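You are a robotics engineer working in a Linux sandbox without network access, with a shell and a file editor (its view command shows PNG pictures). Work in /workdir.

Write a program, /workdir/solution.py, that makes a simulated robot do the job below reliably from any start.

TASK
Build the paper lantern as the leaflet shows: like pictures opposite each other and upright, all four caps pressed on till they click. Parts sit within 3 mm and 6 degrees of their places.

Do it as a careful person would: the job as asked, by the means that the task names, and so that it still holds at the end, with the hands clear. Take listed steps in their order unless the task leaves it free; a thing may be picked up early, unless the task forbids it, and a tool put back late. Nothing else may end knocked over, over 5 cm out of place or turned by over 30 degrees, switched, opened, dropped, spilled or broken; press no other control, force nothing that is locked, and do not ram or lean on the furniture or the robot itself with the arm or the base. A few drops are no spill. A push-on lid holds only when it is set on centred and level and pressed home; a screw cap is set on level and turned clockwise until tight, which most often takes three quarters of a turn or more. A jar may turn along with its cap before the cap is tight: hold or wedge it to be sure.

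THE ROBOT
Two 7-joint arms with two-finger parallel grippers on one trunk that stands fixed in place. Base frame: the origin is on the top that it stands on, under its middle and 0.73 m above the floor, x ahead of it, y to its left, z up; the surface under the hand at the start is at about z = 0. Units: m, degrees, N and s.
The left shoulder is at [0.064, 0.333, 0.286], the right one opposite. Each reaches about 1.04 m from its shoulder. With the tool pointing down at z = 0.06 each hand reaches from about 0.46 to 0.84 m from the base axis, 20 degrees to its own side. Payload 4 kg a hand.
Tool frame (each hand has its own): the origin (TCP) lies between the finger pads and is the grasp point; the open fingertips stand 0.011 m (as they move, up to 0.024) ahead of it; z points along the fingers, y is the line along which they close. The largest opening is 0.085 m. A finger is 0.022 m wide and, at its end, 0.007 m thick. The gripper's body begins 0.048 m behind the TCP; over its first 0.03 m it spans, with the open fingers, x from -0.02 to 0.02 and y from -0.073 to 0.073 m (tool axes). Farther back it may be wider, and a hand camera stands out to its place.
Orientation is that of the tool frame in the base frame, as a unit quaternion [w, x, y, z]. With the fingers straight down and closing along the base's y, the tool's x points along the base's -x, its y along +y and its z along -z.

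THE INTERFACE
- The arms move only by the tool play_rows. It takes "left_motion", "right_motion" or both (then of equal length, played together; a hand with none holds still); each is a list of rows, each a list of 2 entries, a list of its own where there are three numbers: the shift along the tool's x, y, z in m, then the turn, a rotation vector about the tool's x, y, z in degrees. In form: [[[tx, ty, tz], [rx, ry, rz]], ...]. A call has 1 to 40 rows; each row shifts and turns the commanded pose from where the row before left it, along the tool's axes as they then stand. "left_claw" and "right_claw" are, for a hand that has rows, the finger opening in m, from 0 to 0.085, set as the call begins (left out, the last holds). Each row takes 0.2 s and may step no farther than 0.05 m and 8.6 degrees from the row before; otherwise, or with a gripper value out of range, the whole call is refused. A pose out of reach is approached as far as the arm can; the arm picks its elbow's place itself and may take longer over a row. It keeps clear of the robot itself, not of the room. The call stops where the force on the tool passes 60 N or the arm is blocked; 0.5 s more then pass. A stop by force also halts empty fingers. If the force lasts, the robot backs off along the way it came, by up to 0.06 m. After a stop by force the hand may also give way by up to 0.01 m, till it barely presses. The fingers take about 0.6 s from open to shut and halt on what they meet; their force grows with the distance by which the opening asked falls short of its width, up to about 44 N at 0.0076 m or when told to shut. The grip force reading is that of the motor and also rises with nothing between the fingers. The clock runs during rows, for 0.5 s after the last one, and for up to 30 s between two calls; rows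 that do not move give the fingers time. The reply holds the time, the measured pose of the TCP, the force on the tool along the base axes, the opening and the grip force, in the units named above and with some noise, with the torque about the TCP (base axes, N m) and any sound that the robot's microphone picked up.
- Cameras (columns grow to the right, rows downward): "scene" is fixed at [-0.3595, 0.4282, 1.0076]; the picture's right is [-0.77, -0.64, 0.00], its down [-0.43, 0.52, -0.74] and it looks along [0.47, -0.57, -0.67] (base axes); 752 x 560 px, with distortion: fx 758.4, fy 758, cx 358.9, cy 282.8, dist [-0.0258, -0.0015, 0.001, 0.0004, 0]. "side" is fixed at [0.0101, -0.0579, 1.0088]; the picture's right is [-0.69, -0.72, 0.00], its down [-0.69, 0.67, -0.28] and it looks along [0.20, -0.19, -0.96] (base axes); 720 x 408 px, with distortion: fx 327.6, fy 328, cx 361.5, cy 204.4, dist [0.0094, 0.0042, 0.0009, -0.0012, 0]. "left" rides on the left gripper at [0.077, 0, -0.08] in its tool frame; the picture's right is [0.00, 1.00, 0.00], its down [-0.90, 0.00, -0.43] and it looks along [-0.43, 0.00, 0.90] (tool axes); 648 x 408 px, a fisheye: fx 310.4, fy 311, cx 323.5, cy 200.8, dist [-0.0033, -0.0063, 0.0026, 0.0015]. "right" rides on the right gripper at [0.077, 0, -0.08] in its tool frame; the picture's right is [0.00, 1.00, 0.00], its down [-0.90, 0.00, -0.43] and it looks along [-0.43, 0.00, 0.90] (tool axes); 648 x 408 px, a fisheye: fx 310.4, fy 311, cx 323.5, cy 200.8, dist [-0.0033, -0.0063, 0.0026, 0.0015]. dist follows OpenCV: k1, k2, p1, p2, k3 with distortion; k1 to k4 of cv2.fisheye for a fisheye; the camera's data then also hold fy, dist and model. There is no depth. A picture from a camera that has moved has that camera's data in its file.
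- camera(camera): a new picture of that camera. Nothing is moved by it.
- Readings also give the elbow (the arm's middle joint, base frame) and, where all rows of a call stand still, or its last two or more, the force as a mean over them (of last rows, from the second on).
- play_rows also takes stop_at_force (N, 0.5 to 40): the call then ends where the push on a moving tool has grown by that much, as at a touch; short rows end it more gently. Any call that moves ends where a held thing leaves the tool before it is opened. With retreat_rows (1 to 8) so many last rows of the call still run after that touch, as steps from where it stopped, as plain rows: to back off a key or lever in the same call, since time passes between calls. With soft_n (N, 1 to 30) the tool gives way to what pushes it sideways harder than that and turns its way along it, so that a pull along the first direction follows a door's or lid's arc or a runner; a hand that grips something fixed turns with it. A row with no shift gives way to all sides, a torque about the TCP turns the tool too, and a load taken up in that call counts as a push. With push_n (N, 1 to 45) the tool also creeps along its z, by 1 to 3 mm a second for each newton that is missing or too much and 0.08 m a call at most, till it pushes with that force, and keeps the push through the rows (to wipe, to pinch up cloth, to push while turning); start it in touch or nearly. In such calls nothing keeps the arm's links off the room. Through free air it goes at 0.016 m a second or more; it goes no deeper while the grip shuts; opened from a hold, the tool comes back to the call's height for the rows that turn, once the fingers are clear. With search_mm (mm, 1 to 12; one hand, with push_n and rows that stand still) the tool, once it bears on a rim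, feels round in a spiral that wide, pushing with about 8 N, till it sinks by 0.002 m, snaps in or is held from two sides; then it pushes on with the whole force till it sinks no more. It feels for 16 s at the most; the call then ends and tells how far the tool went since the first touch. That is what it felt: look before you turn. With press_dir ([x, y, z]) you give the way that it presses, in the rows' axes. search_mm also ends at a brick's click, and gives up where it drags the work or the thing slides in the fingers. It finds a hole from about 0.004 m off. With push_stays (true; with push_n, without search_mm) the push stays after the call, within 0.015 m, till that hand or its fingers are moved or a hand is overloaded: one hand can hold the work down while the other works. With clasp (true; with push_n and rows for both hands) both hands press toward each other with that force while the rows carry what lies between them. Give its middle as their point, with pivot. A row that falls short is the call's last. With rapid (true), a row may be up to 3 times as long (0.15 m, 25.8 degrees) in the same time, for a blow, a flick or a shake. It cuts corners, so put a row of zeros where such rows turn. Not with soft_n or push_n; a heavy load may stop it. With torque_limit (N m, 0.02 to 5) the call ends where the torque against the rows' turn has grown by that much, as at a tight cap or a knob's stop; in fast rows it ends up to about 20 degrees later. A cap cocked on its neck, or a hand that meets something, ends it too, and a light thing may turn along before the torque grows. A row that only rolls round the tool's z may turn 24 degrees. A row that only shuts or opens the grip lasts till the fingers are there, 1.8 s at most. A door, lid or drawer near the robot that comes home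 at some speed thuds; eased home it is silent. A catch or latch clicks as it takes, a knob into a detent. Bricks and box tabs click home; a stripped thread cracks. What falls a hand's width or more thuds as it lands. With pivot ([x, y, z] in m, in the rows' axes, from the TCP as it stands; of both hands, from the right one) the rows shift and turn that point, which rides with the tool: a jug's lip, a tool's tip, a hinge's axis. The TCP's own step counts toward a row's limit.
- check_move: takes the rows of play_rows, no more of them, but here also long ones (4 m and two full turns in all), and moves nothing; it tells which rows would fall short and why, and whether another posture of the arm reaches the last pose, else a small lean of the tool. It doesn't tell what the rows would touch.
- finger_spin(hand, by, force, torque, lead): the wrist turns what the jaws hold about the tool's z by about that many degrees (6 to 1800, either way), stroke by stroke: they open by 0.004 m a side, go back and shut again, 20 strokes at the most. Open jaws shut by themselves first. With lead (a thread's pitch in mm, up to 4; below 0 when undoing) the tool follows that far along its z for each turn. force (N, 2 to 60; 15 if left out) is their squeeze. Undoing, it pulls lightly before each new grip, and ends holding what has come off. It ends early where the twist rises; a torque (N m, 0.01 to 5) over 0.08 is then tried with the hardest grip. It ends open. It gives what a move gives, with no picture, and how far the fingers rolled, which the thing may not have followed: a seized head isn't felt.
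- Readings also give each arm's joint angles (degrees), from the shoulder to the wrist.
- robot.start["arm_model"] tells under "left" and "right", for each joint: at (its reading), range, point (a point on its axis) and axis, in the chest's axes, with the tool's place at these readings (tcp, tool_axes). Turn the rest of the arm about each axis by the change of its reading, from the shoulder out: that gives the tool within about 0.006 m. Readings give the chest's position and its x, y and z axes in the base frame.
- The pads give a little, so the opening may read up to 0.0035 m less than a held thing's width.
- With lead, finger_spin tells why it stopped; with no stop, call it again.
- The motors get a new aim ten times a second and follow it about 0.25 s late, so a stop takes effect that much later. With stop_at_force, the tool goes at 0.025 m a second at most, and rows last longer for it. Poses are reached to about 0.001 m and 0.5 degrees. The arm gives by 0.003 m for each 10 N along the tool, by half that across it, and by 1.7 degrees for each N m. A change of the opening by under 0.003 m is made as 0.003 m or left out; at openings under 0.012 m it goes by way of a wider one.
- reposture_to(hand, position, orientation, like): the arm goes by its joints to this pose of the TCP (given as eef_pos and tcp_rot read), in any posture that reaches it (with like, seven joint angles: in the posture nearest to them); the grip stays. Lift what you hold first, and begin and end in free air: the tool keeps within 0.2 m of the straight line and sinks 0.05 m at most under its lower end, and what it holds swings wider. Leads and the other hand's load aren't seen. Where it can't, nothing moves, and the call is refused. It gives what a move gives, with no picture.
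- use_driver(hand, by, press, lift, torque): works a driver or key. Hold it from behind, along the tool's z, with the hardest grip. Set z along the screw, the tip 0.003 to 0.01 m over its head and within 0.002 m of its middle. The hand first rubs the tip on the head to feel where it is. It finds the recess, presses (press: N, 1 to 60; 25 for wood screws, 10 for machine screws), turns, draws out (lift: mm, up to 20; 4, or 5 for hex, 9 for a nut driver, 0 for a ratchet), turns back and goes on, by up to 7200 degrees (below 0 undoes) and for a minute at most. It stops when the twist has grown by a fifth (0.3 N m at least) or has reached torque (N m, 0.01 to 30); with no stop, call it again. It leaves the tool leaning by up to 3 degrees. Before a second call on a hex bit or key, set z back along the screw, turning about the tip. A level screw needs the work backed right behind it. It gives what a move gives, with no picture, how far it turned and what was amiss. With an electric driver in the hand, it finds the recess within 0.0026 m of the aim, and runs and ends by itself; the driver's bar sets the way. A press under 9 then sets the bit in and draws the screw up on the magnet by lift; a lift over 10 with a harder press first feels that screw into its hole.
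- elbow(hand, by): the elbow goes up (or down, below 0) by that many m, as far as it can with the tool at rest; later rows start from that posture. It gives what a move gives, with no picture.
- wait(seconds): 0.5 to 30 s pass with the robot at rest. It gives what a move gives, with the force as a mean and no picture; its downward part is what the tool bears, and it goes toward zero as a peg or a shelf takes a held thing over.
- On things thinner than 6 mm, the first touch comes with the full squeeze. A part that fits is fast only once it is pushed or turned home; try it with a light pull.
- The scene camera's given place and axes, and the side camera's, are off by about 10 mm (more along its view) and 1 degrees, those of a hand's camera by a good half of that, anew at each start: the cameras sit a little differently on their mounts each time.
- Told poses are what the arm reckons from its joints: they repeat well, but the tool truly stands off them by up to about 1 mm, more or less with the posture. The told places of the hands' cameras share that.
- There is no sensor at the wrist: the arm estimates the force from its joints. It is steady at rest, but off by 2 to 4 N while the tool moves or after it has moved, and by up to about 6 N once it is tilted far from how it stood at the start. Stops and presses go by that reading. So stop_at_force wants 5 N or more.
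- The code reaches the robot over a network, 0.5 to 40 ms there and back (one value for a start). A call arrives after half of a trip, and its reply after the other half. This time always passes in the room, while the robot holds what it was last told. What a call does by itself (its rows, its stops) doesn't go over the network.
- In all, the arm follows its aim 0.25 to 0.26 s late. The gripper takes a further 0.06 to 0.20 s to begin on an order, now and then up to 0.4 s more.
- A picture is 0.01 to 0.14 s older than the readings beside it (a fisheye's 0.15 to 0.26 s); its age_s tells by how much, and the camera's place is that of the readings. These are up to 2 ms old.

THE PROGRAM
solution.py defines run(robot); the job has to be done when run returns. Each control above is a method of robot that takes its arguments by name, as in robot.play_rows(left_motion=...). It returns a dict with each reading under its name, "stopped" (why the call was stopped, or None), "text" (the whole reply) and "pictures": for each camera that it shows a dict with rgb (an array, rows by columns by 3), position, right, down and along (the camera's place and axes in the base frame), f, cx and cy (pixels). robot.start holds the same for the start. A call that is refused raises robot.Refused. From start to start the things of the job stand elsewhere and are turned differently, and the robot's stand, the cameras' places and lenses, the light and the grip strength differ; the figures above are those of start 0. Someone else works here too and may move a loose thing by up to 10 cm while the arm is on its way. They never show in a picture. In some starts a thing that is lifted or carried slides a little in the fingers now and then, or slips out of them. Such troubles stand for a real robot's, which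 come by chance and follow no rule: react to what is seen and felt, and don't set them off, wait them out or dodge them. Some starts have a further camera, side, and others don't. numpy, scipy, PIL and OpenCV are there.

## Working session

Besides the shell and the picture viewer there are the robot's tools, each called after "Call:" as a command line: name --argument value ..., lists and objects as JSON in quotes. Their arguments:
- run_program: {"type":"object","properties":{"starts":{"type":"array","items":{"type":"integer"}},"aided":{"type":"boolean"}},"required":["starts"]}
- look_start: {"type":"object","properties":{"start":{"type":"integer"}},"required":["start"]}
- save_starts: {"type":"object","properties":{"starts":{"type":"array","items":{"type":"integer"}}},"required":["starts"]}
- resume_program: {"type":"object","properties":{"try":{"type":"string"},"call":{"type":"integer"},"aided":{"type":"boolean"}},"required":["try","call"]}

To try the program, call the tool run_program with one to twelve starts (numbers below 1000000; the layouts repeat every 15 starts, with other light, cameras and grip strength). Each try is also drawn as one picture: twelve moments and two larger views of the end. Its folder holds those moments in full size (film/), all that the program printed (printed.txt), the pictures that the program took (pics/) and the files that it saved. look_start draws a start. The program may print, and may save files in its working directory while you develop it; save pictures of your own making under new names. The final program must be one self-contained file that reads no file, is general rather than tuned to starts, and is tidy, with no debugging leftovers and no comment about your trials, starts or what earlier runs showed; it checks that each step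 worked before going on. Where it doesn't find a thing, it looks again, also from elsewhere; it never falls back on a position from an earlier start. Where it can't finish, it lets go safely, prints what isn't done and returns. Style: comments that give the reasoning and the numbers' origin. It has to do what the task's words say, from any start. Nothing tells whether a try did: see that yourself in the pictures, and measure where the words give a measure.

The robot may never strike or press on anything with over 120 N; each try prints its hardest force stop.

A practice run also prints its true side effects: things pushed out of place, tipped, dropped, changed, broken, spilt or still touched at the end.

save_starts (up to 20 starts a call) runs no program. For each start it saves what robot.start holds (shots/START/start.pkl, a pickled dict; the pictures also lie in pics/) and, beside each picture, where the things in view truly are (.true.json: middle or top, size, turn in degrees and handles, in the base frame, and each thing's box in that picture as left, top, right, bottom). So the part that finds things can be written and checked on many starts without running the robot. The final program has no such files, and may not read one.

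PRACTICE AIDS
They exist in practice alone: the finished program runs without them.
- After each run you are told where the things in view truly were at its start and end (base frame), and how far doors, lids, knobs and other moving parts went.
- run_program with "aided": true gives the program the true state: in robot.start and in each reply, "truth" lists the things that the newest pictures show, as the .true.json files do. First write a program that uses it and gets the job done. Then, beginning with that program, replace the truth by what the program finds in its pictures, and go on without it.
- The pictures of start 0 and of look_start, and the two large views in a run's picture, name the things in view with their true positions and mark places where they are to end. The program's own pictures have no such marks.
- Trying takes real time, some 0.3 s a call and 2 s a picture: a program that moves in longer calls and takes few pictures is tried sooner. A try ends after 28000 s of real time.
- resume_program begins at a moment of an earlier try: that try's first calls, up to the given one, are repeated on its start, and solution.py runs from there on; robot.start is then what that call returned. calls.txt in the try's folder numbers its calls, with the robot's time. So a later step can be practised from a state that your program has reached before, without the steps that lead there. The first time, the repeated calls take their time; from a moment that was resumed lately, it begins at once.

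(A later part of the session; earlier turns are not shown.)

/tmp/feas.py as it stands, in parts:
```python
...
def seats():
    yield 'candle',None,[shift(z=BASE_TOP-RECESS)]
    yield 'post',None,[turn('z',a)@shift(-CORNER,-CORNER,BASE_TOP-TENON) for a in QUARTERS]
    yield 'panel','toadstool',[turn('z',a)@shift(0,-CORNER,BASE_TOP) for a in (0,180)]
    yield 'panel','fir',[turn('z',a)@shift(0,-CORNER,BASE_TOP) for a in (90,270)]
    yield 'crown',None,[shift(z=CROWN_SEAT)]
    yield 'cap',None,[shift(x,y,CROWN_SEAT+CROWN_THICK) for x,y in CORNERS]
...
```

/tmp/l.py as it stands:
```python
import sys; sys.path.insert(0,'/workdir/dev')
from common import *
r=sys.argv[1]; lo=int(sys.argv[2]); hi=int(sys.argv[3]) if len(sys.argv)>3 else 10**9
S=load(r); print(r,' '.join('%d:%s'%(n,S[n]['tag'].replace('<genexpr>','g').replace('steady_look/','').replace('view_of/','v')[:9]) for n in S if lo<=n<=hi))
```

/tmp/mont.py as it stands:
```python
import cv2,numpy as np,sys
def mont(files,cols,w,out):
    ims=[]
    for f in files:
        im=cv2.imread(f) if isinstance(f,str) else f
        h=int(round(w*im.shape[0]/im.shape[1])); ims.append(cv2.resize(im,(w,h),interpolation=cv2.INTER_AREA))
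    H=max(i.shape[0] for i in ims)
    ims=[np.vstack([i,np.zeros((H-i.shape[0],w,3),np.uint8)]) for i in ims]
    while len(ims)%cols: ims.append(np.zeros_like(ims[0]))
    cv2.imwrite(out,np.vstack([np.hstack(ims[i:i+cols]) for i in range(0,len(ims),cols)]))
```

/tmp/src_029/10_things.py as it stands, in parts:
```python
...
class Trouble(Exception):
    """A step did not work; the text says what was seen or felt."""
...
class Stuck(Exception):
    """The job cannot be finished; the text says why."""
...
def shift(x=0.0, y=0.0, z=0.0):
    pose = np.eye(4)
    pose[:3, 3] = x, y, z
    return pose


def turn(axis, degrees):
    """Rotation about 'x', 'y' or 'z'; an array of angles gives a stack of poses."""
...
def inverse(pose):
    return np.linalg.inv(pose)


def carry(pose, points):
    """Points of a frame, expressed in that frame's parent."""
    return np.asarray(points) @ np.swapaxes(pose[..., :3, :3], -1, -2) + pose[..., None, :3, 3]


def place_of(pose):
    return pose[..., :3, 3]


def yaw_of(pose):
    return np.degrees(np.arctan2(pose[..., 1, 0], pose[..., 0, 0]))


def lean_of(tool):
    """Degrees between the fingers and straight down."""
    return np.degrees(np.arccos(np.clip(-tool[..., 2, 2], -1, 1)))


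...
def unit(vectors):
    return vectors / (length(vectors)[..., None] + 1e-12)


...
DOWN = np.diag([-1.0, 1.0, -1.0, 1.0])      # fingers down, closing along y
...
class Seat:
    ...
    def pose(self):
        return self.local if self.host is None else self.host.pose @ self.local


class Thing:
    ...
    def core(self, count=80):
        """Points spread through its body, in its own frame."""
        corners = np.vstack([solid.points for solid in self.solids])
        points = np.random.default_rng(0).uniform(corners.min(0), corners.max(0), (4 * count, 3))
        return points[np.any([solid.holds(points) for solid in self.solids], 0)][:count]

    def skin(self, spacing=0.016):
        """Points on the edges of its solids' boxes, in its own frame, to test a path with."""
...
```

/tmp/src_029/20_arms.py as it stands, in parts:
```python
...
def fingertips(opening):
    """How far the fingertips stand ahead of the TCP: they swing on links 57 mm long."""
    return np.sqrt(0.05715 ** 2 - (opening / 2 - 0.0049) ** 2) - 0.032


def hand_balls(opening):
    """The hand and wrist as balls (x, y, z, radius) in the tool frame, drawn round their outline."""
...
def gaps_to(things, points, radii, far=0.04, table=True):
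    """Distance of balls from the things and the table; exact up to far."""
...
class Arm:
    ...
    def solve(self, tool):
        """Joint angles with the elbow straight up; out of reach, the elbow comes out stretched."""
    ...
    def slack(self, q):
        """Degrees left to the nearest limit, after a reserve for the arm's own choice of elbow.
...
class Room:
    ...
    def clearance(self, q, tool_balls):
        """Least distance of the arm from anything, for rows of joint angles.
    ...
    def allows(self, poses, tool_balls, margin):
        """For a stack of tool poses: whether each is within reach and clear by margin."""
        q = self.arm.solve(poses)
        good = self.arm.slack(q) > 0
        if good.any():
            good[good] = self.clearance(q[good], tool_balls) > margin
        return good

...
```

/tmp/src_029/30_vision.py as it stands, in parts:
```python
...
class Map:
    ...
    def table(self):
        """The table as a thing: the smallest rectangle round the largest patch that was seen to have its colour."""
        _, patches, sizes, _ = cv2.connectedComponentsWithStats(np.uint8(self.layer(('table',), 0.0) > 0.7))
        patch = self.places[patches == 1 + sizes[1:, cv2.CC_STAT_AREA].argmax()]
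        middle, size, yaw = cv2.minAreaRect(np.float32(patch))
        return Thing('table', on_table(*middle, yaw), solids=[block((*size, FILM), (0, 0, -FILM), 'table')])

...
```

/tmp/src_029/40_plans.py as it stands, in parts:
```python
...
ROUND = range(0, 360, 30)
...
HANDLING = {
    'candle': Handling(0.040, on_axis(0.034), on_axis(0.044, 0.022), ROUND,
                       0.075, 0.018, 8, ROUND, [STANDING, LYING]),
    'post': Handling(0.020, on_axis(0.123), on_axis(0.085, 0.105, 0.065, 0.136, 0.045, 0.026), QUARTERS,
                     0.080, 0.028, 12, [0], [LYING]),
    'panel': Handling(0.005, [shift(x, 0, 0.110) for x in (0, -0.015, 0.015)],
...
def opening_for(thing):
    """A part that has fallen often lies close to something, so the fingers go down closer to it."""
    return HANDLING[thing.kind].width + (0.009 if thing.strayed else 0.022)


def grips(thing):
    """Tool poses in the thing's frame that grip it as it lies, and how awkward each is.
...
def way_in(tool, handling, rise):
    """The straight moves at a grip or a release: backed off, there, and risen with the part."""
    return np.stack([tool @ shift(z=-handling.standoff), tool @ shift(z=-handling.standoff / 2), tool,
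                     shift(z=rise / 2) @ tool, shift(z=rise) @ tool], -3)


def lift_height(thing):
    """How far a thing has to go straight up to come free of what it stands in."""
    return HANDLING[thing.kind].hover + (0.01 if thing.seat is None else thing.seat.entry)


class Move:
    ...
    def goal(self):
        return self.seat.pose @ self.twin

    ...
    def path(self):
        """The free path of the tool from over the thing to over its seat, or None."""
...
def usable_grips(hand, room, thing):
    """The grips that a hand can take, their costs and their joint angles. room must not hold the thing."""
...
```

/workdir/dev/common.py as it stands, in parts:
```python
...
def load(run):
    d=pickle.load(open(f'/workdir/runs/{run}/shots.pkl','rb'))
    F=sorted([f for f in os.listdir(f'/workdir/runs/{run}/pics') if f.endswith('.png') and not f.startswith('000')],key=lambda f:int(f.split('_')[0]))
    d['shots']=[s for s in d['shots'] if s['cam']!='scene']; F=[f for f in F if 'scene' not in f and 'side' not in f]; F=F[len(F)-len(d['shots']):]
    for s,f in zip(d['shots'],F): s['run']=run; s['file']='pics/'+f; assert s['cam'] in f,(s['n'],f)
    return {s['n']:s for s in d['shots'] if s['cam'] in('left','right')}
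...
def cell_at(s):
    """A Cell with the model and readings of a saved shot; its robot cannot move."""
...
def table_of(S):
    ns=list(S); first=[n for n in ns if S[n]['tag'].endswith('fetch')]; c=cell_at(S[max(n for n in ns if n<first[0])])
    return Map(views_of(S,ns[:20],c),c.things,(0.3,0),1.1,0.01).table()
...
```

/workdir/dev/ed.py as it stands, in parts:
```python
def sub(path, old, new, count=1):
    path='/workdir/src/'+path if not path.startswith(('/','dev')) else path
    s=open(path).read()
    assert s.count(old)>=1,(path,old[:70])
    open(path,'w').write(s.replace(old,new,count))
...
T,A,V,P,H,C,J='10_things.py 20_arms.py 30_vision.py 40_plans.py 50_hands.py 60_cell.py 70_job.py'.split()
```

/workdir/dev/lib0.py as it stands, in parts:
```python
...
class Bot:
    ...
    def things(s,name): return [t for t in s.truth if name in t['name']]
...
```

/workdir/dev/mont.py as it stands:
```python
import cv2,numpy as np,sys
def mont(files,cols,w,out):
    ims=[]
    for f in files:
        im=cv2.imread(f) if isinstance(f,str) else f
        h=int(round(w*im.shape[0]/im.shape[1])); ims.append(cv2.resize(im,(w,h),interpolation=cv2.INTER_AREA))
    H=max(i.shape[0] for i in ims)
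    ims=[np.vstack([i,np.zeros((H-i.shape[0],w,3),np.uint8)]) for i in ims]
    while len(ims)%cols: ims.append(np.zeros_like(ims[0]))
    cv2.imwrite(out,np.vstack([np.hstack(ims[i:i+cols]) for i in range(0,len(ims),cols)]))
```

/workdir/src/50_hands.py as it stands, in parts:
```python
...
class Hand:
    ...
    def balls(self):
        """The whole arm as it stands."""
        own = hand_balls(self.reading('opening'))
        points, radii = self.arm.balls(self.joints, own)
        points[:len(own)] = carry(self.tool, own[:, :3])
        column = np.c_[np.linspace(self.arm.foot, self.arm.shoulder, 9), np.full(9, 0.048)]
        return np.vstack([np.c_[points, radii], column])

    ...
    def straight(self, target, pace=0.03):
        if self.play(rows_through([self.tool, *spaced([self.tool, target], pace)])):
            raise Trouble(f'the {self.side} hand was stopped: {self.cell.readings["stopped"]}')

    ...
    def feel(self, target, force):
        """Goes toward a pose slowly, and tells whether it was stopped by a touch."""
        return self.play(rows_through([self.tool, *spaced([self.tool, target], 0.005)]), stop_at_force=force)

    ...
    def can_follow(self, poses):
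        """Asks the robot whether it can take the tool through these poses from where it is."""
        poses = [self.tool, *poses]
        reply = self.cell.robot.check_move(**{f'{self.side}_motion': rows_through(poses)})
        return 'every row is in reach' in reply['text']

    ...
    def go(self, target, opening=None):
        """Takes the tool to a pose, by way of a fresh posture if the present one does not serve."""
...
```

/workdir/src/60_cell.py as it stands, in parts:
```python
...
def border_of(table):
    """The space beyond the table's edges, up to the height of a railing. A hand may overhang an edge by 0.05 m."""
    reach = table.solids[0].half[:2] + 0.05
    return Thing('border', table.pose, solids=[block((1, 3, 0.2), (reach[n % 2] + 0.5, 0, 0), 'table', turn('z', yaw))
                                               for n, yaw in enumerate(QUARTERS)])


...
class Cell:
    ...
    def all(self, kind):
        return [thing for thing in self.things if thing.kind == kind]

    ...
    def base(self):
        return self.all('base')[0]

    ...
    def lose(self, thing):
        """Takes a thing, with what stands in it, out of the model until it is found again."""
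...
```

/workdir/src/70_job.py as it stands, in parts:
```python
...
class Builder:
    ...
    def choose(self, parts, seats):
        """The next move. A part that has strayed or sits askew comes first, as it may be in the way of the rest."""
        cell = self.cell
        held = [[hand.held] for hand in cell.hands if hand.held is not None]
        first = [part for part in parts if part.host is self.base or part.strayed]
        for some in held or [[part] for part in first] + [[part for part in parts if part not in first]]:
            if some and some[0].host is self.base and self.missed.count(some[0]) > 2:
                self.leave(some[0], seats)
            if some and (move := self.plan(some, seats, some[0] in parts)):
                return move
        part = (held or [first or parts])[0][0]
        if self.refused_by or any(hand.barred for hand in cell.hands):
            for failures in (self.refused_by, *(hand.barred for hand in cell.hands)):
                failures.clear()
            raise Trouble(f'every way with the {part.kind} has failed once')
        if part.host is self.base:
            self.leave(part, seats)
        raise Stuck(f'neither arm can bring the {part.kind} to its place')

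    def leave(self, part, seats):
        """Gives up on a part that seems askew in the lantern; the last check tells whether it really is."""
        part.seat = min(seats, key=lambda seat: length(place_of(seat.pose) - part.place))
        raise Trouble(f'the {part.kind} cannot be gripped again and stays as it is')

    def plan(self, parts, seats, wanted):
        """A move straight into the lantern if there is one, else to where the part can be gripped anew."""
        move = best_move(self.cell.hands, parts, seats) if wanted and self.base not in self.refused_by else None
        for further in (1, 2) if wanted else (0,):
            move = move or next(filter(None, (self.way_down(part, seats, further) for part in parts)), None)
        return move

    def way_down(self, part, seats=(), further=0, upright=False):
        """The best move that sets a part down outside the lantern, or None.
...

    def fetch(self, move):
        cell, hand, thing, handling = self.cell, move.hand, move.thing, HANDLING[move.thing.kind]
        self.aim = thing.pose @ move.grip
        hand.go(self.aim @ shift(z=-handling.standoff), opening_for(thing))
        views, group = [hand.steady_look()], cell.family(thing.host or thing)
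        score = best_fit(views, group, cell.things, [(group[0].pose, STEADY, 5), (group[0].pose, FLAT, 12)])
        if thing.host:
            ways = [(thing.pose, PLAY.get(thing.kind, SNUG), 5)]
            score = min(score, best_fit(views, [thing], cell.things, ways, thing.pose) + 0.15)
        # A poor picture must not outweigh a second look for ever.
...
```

View /tmp/m.png

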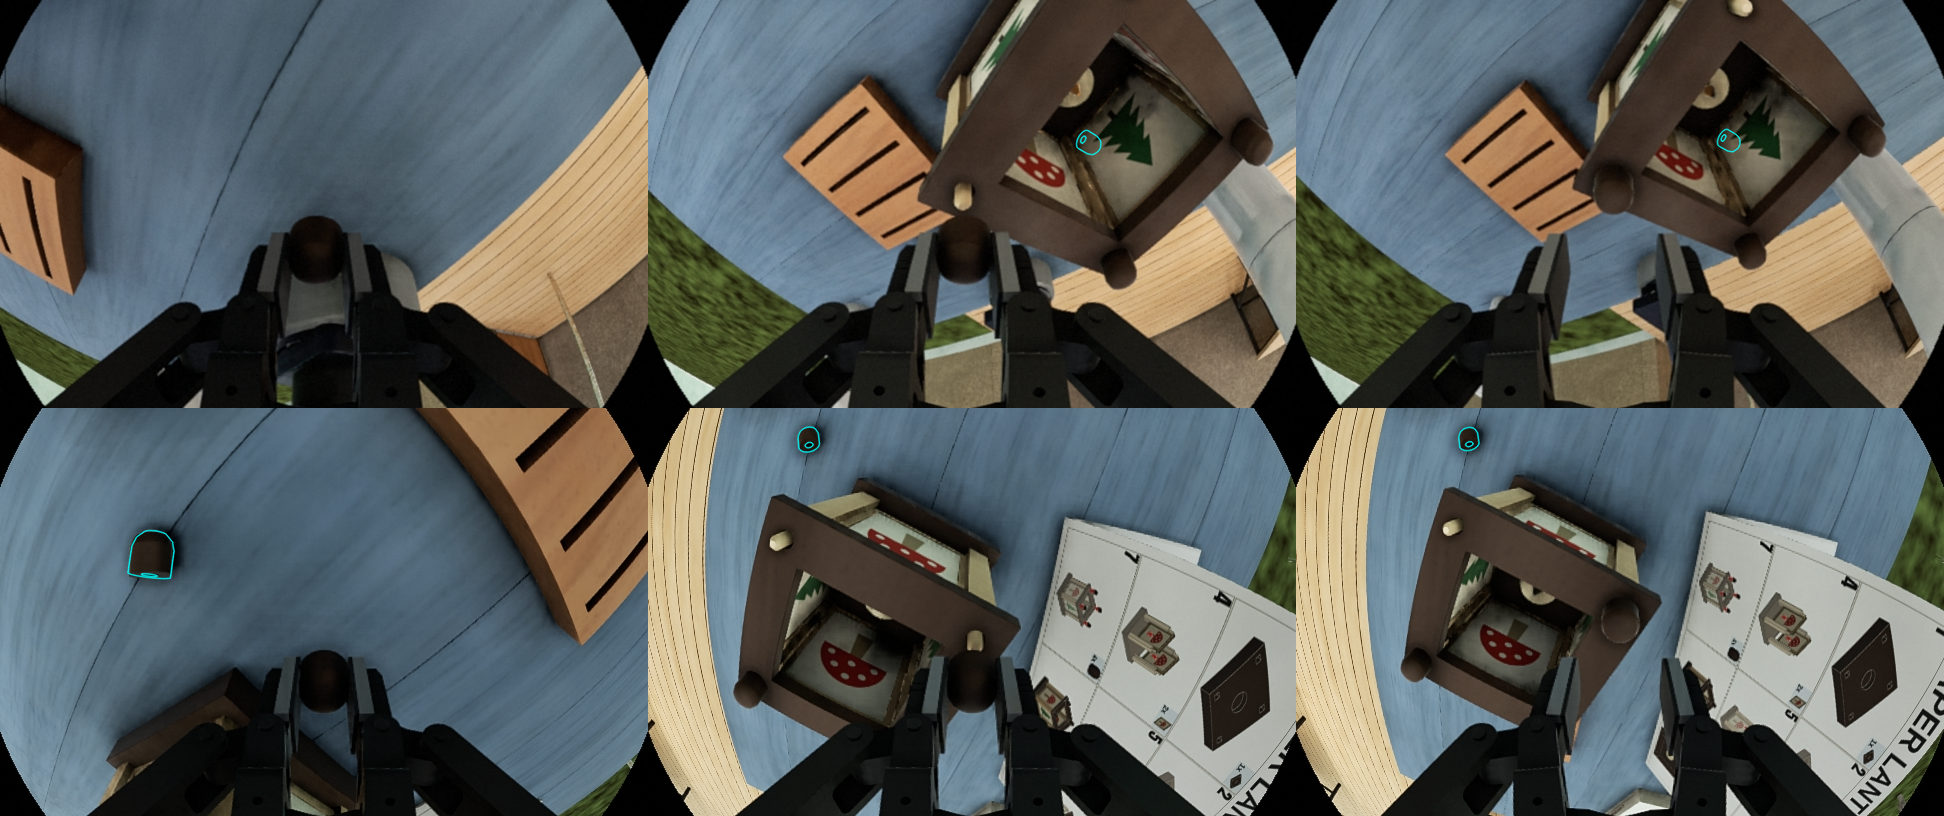

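```bash
cd /workdir && cat > /tmp/c.py <<'E'
import sys; sys.path.insert(0,'/workdir/dev')
from common import *
for r in ('030_start60','030_start1002'):
    S=load(r); c=cell_at(S[max(S)]); t=c.things[-1]; t.strayed=True
    print(r,t.kind,t.middle,'axis',t.pose[:3,2],'base',c.base.place,yaw_of(c.base.pose))
    held,costs=grips(t); print('grips',len(held))
    for h in c.hands:
        room=h.room([t],planning=True); H=HANDLING['cap']; balls=hand_balls(opening_for(t))
        picks=way_in(t.pose@held,H,lift_height(t)); q=h.arm.solve(picks); sl=h.arm.slack(q).min(1)
        itself=gaps_to([t],carry(picks[:,:3],balls[:,:3]),balls[:,3]).min((1,2))>0.001
        cl=room.clearance(q,balls).min(1); ok=(sl>0)&itself
        print(h.side,'itself',itself.sum(),'reach',ok.sum(),'clear',(ok&(cl>0.001)).sum(),'best cl',np.sort(cl[ok])[-5:])
        for i in np.flatnonzero(ok&(cl>0.001))[:12]: print('    lean in world %.0f, to cap %.0f'%(lean_of(t.pose@held[i]),lean_of(held[i])),(t.pose@held[i])[:3,2],cl[i].round(4))
    B=Builder(c); seats=[s for s in c.base.seats['cap'] if all(x.seat is not s for x in c.things)]
    t0=time.time(); m=B.plan([t],seats,True); print('plan',m and (m.hand.side,m.seat.host,place_of(m.goal)),time.time()-t0)
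    m=B.way_down(t); print('any way down',m and (m.hand.side,place_of(m.goal),m.goal[:3,2]))
E
OPENBLAS_NUM_THREADS=1 python /tmp/c.py
```

```text
030_start60 cap [ 0.174 -0.182  0.011] axis [-0.887 -0.461 -0.   ] base [ 0.272 -0.189  0.   ] 24.62957058584443
grips 522
left itself 144 reach 140 clear 0 best cl [-0.025 -0.025 -0.016 -0.014 -0.013]
right itself 144 reach 31 clear 0 best cl [-0.052 -0.048 -0.034 -0.034 -0.033]
plan None 7.453932762145996
any way down None
030_start1002 cap [ 0.187 -0.326  0.013] axis [-0.88   0.064 -0.471] base [ 0.366 -0.311  0.   ] 34.61409858617126
grips 762
left itself 126 reach 66 clear 0 best cl [-0.016 -0.015 -0.014 -0.012 -0.01 ]
right itself 126 reach 21 clear 0 best cl [-0.038 -0.034 -0.034 -0.03  -0.03 ]
plan None 6.237815856933594
any way down None
```

```bash
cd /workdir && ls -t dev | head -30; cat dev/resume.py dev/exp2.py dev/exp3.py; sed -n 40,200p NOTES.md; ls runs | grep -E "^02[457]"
```

```text
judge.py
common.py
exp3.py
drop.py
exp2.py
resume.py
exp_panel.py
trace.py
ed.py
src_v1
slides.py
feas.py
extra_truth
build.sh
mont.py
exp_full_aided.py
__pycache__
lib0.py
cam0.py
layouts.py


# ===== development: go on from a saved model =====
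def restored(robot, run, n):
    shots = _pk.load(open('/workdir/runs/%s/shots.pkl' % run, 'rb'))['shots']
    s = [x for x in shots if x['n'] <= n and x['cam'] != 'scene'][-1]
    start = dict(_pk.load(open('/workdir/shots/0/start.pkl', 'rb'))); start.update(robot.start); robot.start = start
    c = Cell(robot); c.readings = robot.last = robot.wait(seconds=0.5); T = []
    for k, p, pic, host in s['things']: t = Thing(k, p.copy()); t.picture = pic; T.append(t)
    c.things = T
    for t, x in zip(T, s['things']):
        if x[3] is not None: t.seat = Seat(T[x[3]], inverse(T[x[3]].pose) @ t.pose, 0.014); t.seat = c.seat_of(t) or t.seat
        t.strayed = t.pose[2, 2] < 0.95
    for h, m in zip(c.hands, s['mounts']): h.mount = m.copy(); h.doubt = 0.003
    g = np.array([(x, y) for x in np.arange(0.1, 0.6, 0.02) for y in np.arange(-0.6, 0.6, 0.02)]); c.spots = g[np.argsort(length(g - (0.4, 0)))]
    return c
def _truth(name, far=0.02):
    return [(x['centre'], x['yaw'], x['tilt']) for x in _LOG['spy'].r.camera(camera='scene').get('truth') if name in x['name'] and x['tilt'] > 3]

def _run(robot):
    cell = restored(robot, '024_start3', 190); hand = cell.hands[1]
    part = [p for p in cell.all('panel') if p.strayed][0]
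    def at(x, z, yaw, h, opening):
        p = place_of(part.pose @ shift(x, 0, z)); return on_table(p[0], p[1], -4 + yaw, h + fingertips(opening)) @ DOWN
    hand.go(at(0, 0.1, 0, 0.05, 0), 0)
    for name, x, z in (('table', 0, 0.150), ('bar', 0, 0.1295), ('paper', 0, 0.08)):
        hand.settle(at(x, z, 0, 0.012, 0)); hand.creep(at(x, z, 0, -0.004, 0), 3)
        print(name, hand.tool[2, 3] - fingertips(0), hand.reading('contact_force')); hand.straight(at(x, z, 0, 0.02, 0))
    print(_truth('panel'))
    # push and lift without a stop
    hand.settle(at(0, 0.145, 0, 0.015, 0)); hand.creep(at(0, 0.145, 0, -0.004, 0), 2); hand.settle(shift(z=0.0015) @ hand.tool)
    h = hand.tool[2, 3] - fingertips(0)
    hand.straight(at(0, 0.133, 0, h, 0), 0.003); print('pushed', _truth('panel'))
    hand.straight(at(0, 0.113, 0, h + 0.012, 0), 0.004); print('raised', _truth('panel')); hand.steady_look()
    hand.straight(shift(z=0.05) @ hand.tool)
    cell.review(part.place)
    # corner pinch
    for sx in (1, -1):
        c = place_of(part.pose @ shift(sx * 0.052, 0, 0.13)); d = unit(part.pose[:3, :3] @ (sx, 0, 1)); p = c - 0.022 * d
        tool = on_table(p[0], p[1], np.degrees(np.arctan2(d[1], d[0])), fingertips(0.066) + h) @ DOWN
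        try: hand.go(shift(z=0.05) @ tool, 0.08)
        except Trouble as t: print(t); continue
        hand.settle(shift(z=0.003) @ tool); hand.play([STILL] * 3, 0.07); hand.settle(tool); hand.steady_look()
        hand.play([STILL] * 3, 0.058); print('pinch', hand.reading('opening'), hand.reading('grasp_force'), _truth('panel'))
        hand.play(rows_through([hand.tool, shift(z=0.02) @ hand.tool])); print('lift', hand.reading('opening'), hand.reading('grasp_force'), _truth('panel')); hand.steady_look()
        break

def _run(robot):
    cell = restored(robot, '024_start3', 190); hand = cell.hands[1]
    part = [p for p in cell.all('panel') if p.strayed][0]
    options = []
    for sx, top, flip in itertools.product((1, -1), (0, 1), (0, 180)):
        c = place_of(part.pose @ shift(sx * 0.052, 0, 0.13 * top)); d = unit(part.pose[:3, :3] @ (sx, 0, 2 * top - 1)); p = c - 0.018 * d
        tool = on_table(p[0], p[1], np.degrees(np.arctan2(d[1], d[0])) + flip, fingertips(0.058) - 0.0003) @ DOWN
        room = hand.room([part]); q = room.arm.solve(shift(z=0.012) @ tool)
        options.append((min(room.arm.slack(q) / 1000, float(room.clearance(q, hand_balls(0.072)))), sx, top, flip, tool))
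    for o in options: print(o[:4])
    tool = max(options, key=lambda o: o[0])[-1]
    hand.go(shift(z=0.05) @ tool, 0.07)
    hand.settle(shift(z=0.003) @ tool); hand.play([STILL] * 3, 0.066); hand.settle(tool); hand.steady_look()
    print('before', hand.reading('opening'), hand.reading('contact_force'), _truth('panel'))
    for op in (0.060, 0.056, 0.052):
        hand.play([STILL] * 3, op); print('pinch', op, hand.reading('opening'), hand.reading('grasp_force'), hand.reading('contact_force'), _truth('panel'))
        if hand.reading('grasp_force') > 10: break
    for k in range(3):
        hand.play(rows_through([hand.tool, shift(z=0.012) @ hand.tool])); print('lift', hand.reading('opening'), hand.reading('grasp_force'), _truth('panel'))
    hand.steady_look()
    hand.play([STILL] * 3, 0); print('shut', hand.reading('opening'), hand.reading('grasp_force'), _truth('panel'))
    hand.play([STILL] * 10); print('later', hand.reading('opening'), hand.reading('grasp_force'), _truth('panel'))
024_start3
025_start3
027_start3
```

```bash
cd /workdir && grep -h "^table\|^bar\|^paper\|^pushed\|^raised\|^pinch\|^lift\|^before\|^shut" runs/025_start3/printed.txt runs/027_start3/printed.txt; cat dev/exp_panel.py; grep -n "slipped\|NOTE" runs/026_start61/printed.txt; python /tmp/l.py 026_start61 440
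```

```text
table -0.0013395512802831973 [-0.1, -0.8, 6.0]
bar 0.004060448719716805 [0.0, -1.3, 3.3]
paper 0.004060448719716805 [-0.3, -2.6, 3.2]
pushed [([0.534, -0.159, 0.003], -4.0, 90)]
raised [([0.533, -0.162, 0.003], -4.0, 90)]
before 0.0664 [0.9, 0.2, -1.6] [([0.535, -0.154, 0.003], -4.0, 90)]
pinch 0.06 0.0605 0.4 [1.6, 0.1, -1.9] [([0.535, -0.155, 0.003], -3.0, 90)]
pinch 0.056 0.0568 1.3 [3.2, 0.1, -1.3] [([0.536, -0.156, 0.003], -4.0, 90)]
pinch 0.052 0.0528 1.0 [3.5, -1.3, -0.3] [([0.537, -0.157, 0.003], -4.0, 90)]
lift 0.0528 0.0 [([0.537, -0.158, 0.003], -4.0, 90)]
lift 0.0528 0.1 [([0.537, -0.158, 0.003], -4.0, 90)]
lift 0.0528 0.1 [([0.537, -0.158, 0.003], -4.0, 90)]
shut 0.0 24.5 [([0.537, -0.158, 0.003], -4.0, 90)]


def _truth(name):
    return [(x['centre'], x['yaw'], x['tilt'], x['size']) for x in _LOG['spy'].r.camera(camera='scene').get('truth') if name in x['name']]
def _build(self):
    cell = self.cell
    HANDLING['panel'].rests = [STANDING]
    part = cell.all('panel')[0]
    spare = [s for s in cell.spare_seats(part) if s.host is None and place_of(s.pose)[0] > 0.3]
    print('spare', [place_of(s.pose) for s in spare])
    move = self.move = best_move(cell.hands, [part], spare[:1]); hand = move.hand
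    self.fetch(move)
    hand.go(shift(z=0.02) @ move.goal @ hand.grip)
    hand.straight(hand.tool @ turn('x', 15))
    try: hand.play([STILL] * 5, 0.085)
    except Trouble as t: print(t)
    hand.straight(shift(z=0.05) @ hand.tool)
    self.move = None; print(_truth('panel')); self.recover()
    print('found', part.pose, _truth('panel'))
    for local in (shift(0, 0, 0.130 - 0.0045), shift(0.052 - 0.0045, 0, 0.065), shift(0, 0, 0.0045)):
        p = place_of(part.pose @ local); d = p - part.middle; yaw = np.degrees(np.arctan2(d[1], d[0])) + 90
        for y in (yaw, yaw + 180):
            tool = on_table(p[0], p[1], y, fingertips(0.022)) @ DOWN
            try: hand.go(shift(z=0.06) @ tool, 0.022); break
            except Trouble as t: print(t)
        hand.steady_look()
        hand.settle(shift(z=0.012) @ tool)
        hit = hand.creep(shift(z=-0.004) @ tool, 3)
        print('touch', hit, 'tip height', hand.tool[2, 3] - fingertips(0.022), hand.reading('contact_force'))
        hand.play([STILL] * 5, 0)
        print('closed', hand.reading('opening'), hand.reading('grasp_force'), hand.reading('contact_force'), hand.tool[2, 3] - fingertips(0.009)); hand.steady_look()
        hand.straight(shift(z=0.05) @ hand.tool, 0.01)
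        print('lifted', hand.reading('opening'), hand.reading('grasp_force'), _truth('panel')); hand.steady_look()
        if hand.reading('opening') > 0.003:
            hand.straight(shift(z=0.12) @ hand.tool, 0.03); hand.straight(hand.tool @ turn('x', 45)); hand.steady_look()
            print('turned', hand.reading('opening'), hand.reading('grasp_force'), _truth('panel'))
            break
        cell.review(part.place)
    raise SystemExit
Builder.build = _build
88:Going on after this: the panel slipped out of the right hand
026_start61 441:view_of 445:view_of 449:view_of 453:view_of
```

```bash
cd /workdir && cat >> src/40_plans.py <<'E'


def pushes_for(hands, thing, table):
    """The pushes over the table that would bring a thing to where it can be gripped, best first."""
    rooms, body, found = [hand.room([thing], planning=True) for hand in hands], carry(thing.pose, thing.core()), []
    for heading, distance in itertools.product(range(0, 360, 15), (0.04, 0.08)):
        push = distance * turn('z', heading)[:3, 0]
        there = Thing(thing.kind, shift(*push) @ thing.pose)
        there.strayed, swept = True, body + np.linspace(0.2 * push, push, 5)[:, None]
        inside = table.solids[0].half - np.abs(carry(inverse(table.pose), [there.middle])[0])
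        if inside[:2].min() > 0.04 and gaps_to(rooms[0].things, swept, 0, table=False).min() > 0:
            choice = sum(len(usable_grips(hand, room, there)[0]) for hand, room in zip(hands, rooms))
            found += [(np.log1p(choice) - 15 * distance, push)] * (choice > 0)
    return [push for _, push in sorted(found, key=lambda entry: -entry[0])]


def ways_to_push(hand, thing, push):
    """Stacks of tool poses in which the shut fingertips come down behind a thing, push it and rise; best first."""
    ahead, balls, body = unit(push), hand_balls(0), carry(thing.pose, thing.skin(0.008))
    leans, bearings, rolls = np.array([(lean, bearing, roll) for lean in (0, 15, 30, 45, 60)
                                       for bearing in (ROUND if lean else [0]) for roll in ROUND]).T
    tools = turn('z', bearings) @ turn('y', leans) @ turn('z', rolls) @ DOWN @ shift(z=-fingertips(0))
    centres, radii = carry(tools, balls[:, :3]), balls[:, 3]
    lift = thing.lowest + 0.003 - (centres[..., 2] - radii).min(1)
    touching = centres[..., 2] - radii + lift[:, None] < body[:, 2].max()
    back = np.where(touching, centres @ ahead + radii, -1).max(1) - ((body - thing.middle) @ ahead).min() + 0.005
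    tools[:, :3, 3] += thing.middle * (1, 1, 0) - back[:, None] * ahead + lift[:, None] * (0, 0, 1)
    stops = np.array([shift(*(share * (push + 0.005 * ahead) + (0, 0, up))) for share, up in
                      ((0, 0.05), (0, 0), (0.33, 0), (0.67, 0), (1, 0), (1, 0.05))])
    ways = (stops @ tools[:, None])[np.argsort(leans - 30 * np.abs(tools[:, :3, 1] @ ahead))]      # flat side ahead
    return ways[hand.room([thing], planning=True).allows(ways, balls, 0.001).all(1)]
E
python - <<'E'
import sys; sys.path.insert(0,'dev')
from ed import *
sub(J,'''            self.leave(part, seats)
        raise Stuck(f'neither arm can bring the {part.kind} to its place')
''','''            self.leave(part, seats)
        if part.host is None and not held and self.shove(part):
            cell.lose(part)
            raise Trouble(f'the {part.kind} lay awkwardly and had to be pushed aside')
        raise Stuck(f'neither arm can bring the {part.kind} to its place')
''')
sub(J,'''    def fetch(self, move):
''','''    def shove(self, part):
        """Pushes a part to where the hands have more room, and tells whether there was a way to do so."""
        for push, hand in itertools.product(pushes_for(self.cell.hands, part, self.cell.table), self.cell.hands):
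            for over, behind, *_, end, risen in ways_to_push(hand, part, push)[:4]:
                try:
                    hand.go(over, 0)
                except OutOfReach:
                    continue
                if hand.can_follow([behind, end, risen]):
                    self.cell.doubted = part.place
                    if not hand.feel(behind, 8):
                        hand.feel(end, 10)
                    hand.straight(shift(z=0.05) @ hand.tool, 0.015)
                    return True
        return False

    def fetch(self, move):
''')
E
dev/build.sh; awk 'length>120' src/*.py; cat > /tmp/c.py <<'E'
import sys; sys.path.insert(0,'/workdir/dev')
from common import *
for r in ('030_start60','030_start1002'):
    S=load(r); c=cell_at(S[max(S)]); t=c.things[-1]; t.strayed=True; c.table=table_of(S); c.border=[border_of(c.table)]
    print(r,t.kind,t.middle,'table',c.table.place,yaw_of(c.table.pose),c.table.solids[0].half)
    t0=time.time(); P=pushes_for(c.hands,t,c.table); print(time.time()-t0,len(P))
    for p in P[:10]:
        t0=time.time(); W=[ways_to_push(h,t,p) for h in c.hands]; print(p,[len(w) for w in W],[(place_of(w[0][1]),lean_of(w[0][1]).round()) for w in W if len(w)],round(time.time()-t0,1))
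E
OPENBLAS_NUM_THREADS=1 python /tmp/c.py; grep -n "dropping cap" runs/030_start60/printed.txt; tail -3 runs/030_start60/calls.txt runs/030_start1002/calls.txt;  grep -n "Going\|MOVE" runs/030_start60/printed.txt | tail -5
```

```text
030_start60 cap [ 0.174 -0.182  0.011] table [ 0.325 -0.25   0.   ] 90.0 [0.7   0.365 0.   ]
32.58351683616638 11
[-0.04   0.069  0.   ] [0, 0] [] 1.4
[-0.057  0.057  0.   ] [0, 0] [] 1.4
[-0.077  0.021  0.   ] [0, 0] [] 1.2
[-0.069  0.04   0.   ] [0, 0] [] 1.1
[-0.08  0.    0.  ] [0, 0] [] 1.1
[-0.028  0.028  0.   ] [0, 0] [] 1.4
[-0.035  0.02   0.   ] [0, 0] [] 1.6
[-0.077 -0.021  0.   ] [0, 0] [] 1.1
[-0.039  0.01   0.   ] [0, 0] [] 1.2
[-0.04  0.    0.  ] [0, 0] [] 1.2
030_start1002 cap [ 0.187 -0.326  0.013] table [ 0.408 -0.233  0.   ] 45.0 [0.371 0.7   0.   ]
69.3475866317749 14
[-0.021  0.077  0.   ] [0, 5] [(array([ 0.203, -0.365,  0.027]), np.float64(45.0))] 0.6
[0.021 0.077 0.   ] [0, 0] [] 0.6
[0.   0.08 0.  ] [2, 0] [(array([ 0.191, -0.355,  0.029]), np.float64(15.0))] 0.6
[-0.   -0.08  0.  ] [1, 1] [(array([ 0.191, -0.291,  0.029]), np.float64(15.0)), (array([ 0.187, -0.281,  0.025]), np.float64(60.0))] 0.6
[-0.04   0.069  0.   ] [0, 9] [(array([ 0.209, -0.363,  0.024]), np.float64(45.0))] 0.8
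[ 0.021 -0.077  0.   ] [0, 0] [] 0.7
[ 0.04  -0.069  0.   ] [0, 0] [] 0.6
[0.04  0.069 0.   ] [0, 0] [] 0.6
[-0.04  -0.069  0.   ] [0, 0] [] 0.7
[-0.021 -0.077  0.   ] [0, 0] [] 0.9
148:NOTE dropping cap at [ 0.184 -0.171  0.255] call 779
144:Going on after this: no free path for the left hand
145:MOVE [758] t=1017 right cap [ 0.17  -0.351  0.   ] to base cost 77 lean 30/30 cpu 1.8
151:Going on after this: the cap slipped out of the right hand
373:MOVE [817] t=1128 left cap [ 0.058 -0.068  0.   ] to base cost 31 lean 15/15 cpu 6.5
381:Going on after this: every way with the cap has failed oncetail: option used in invalid context -- 3
```

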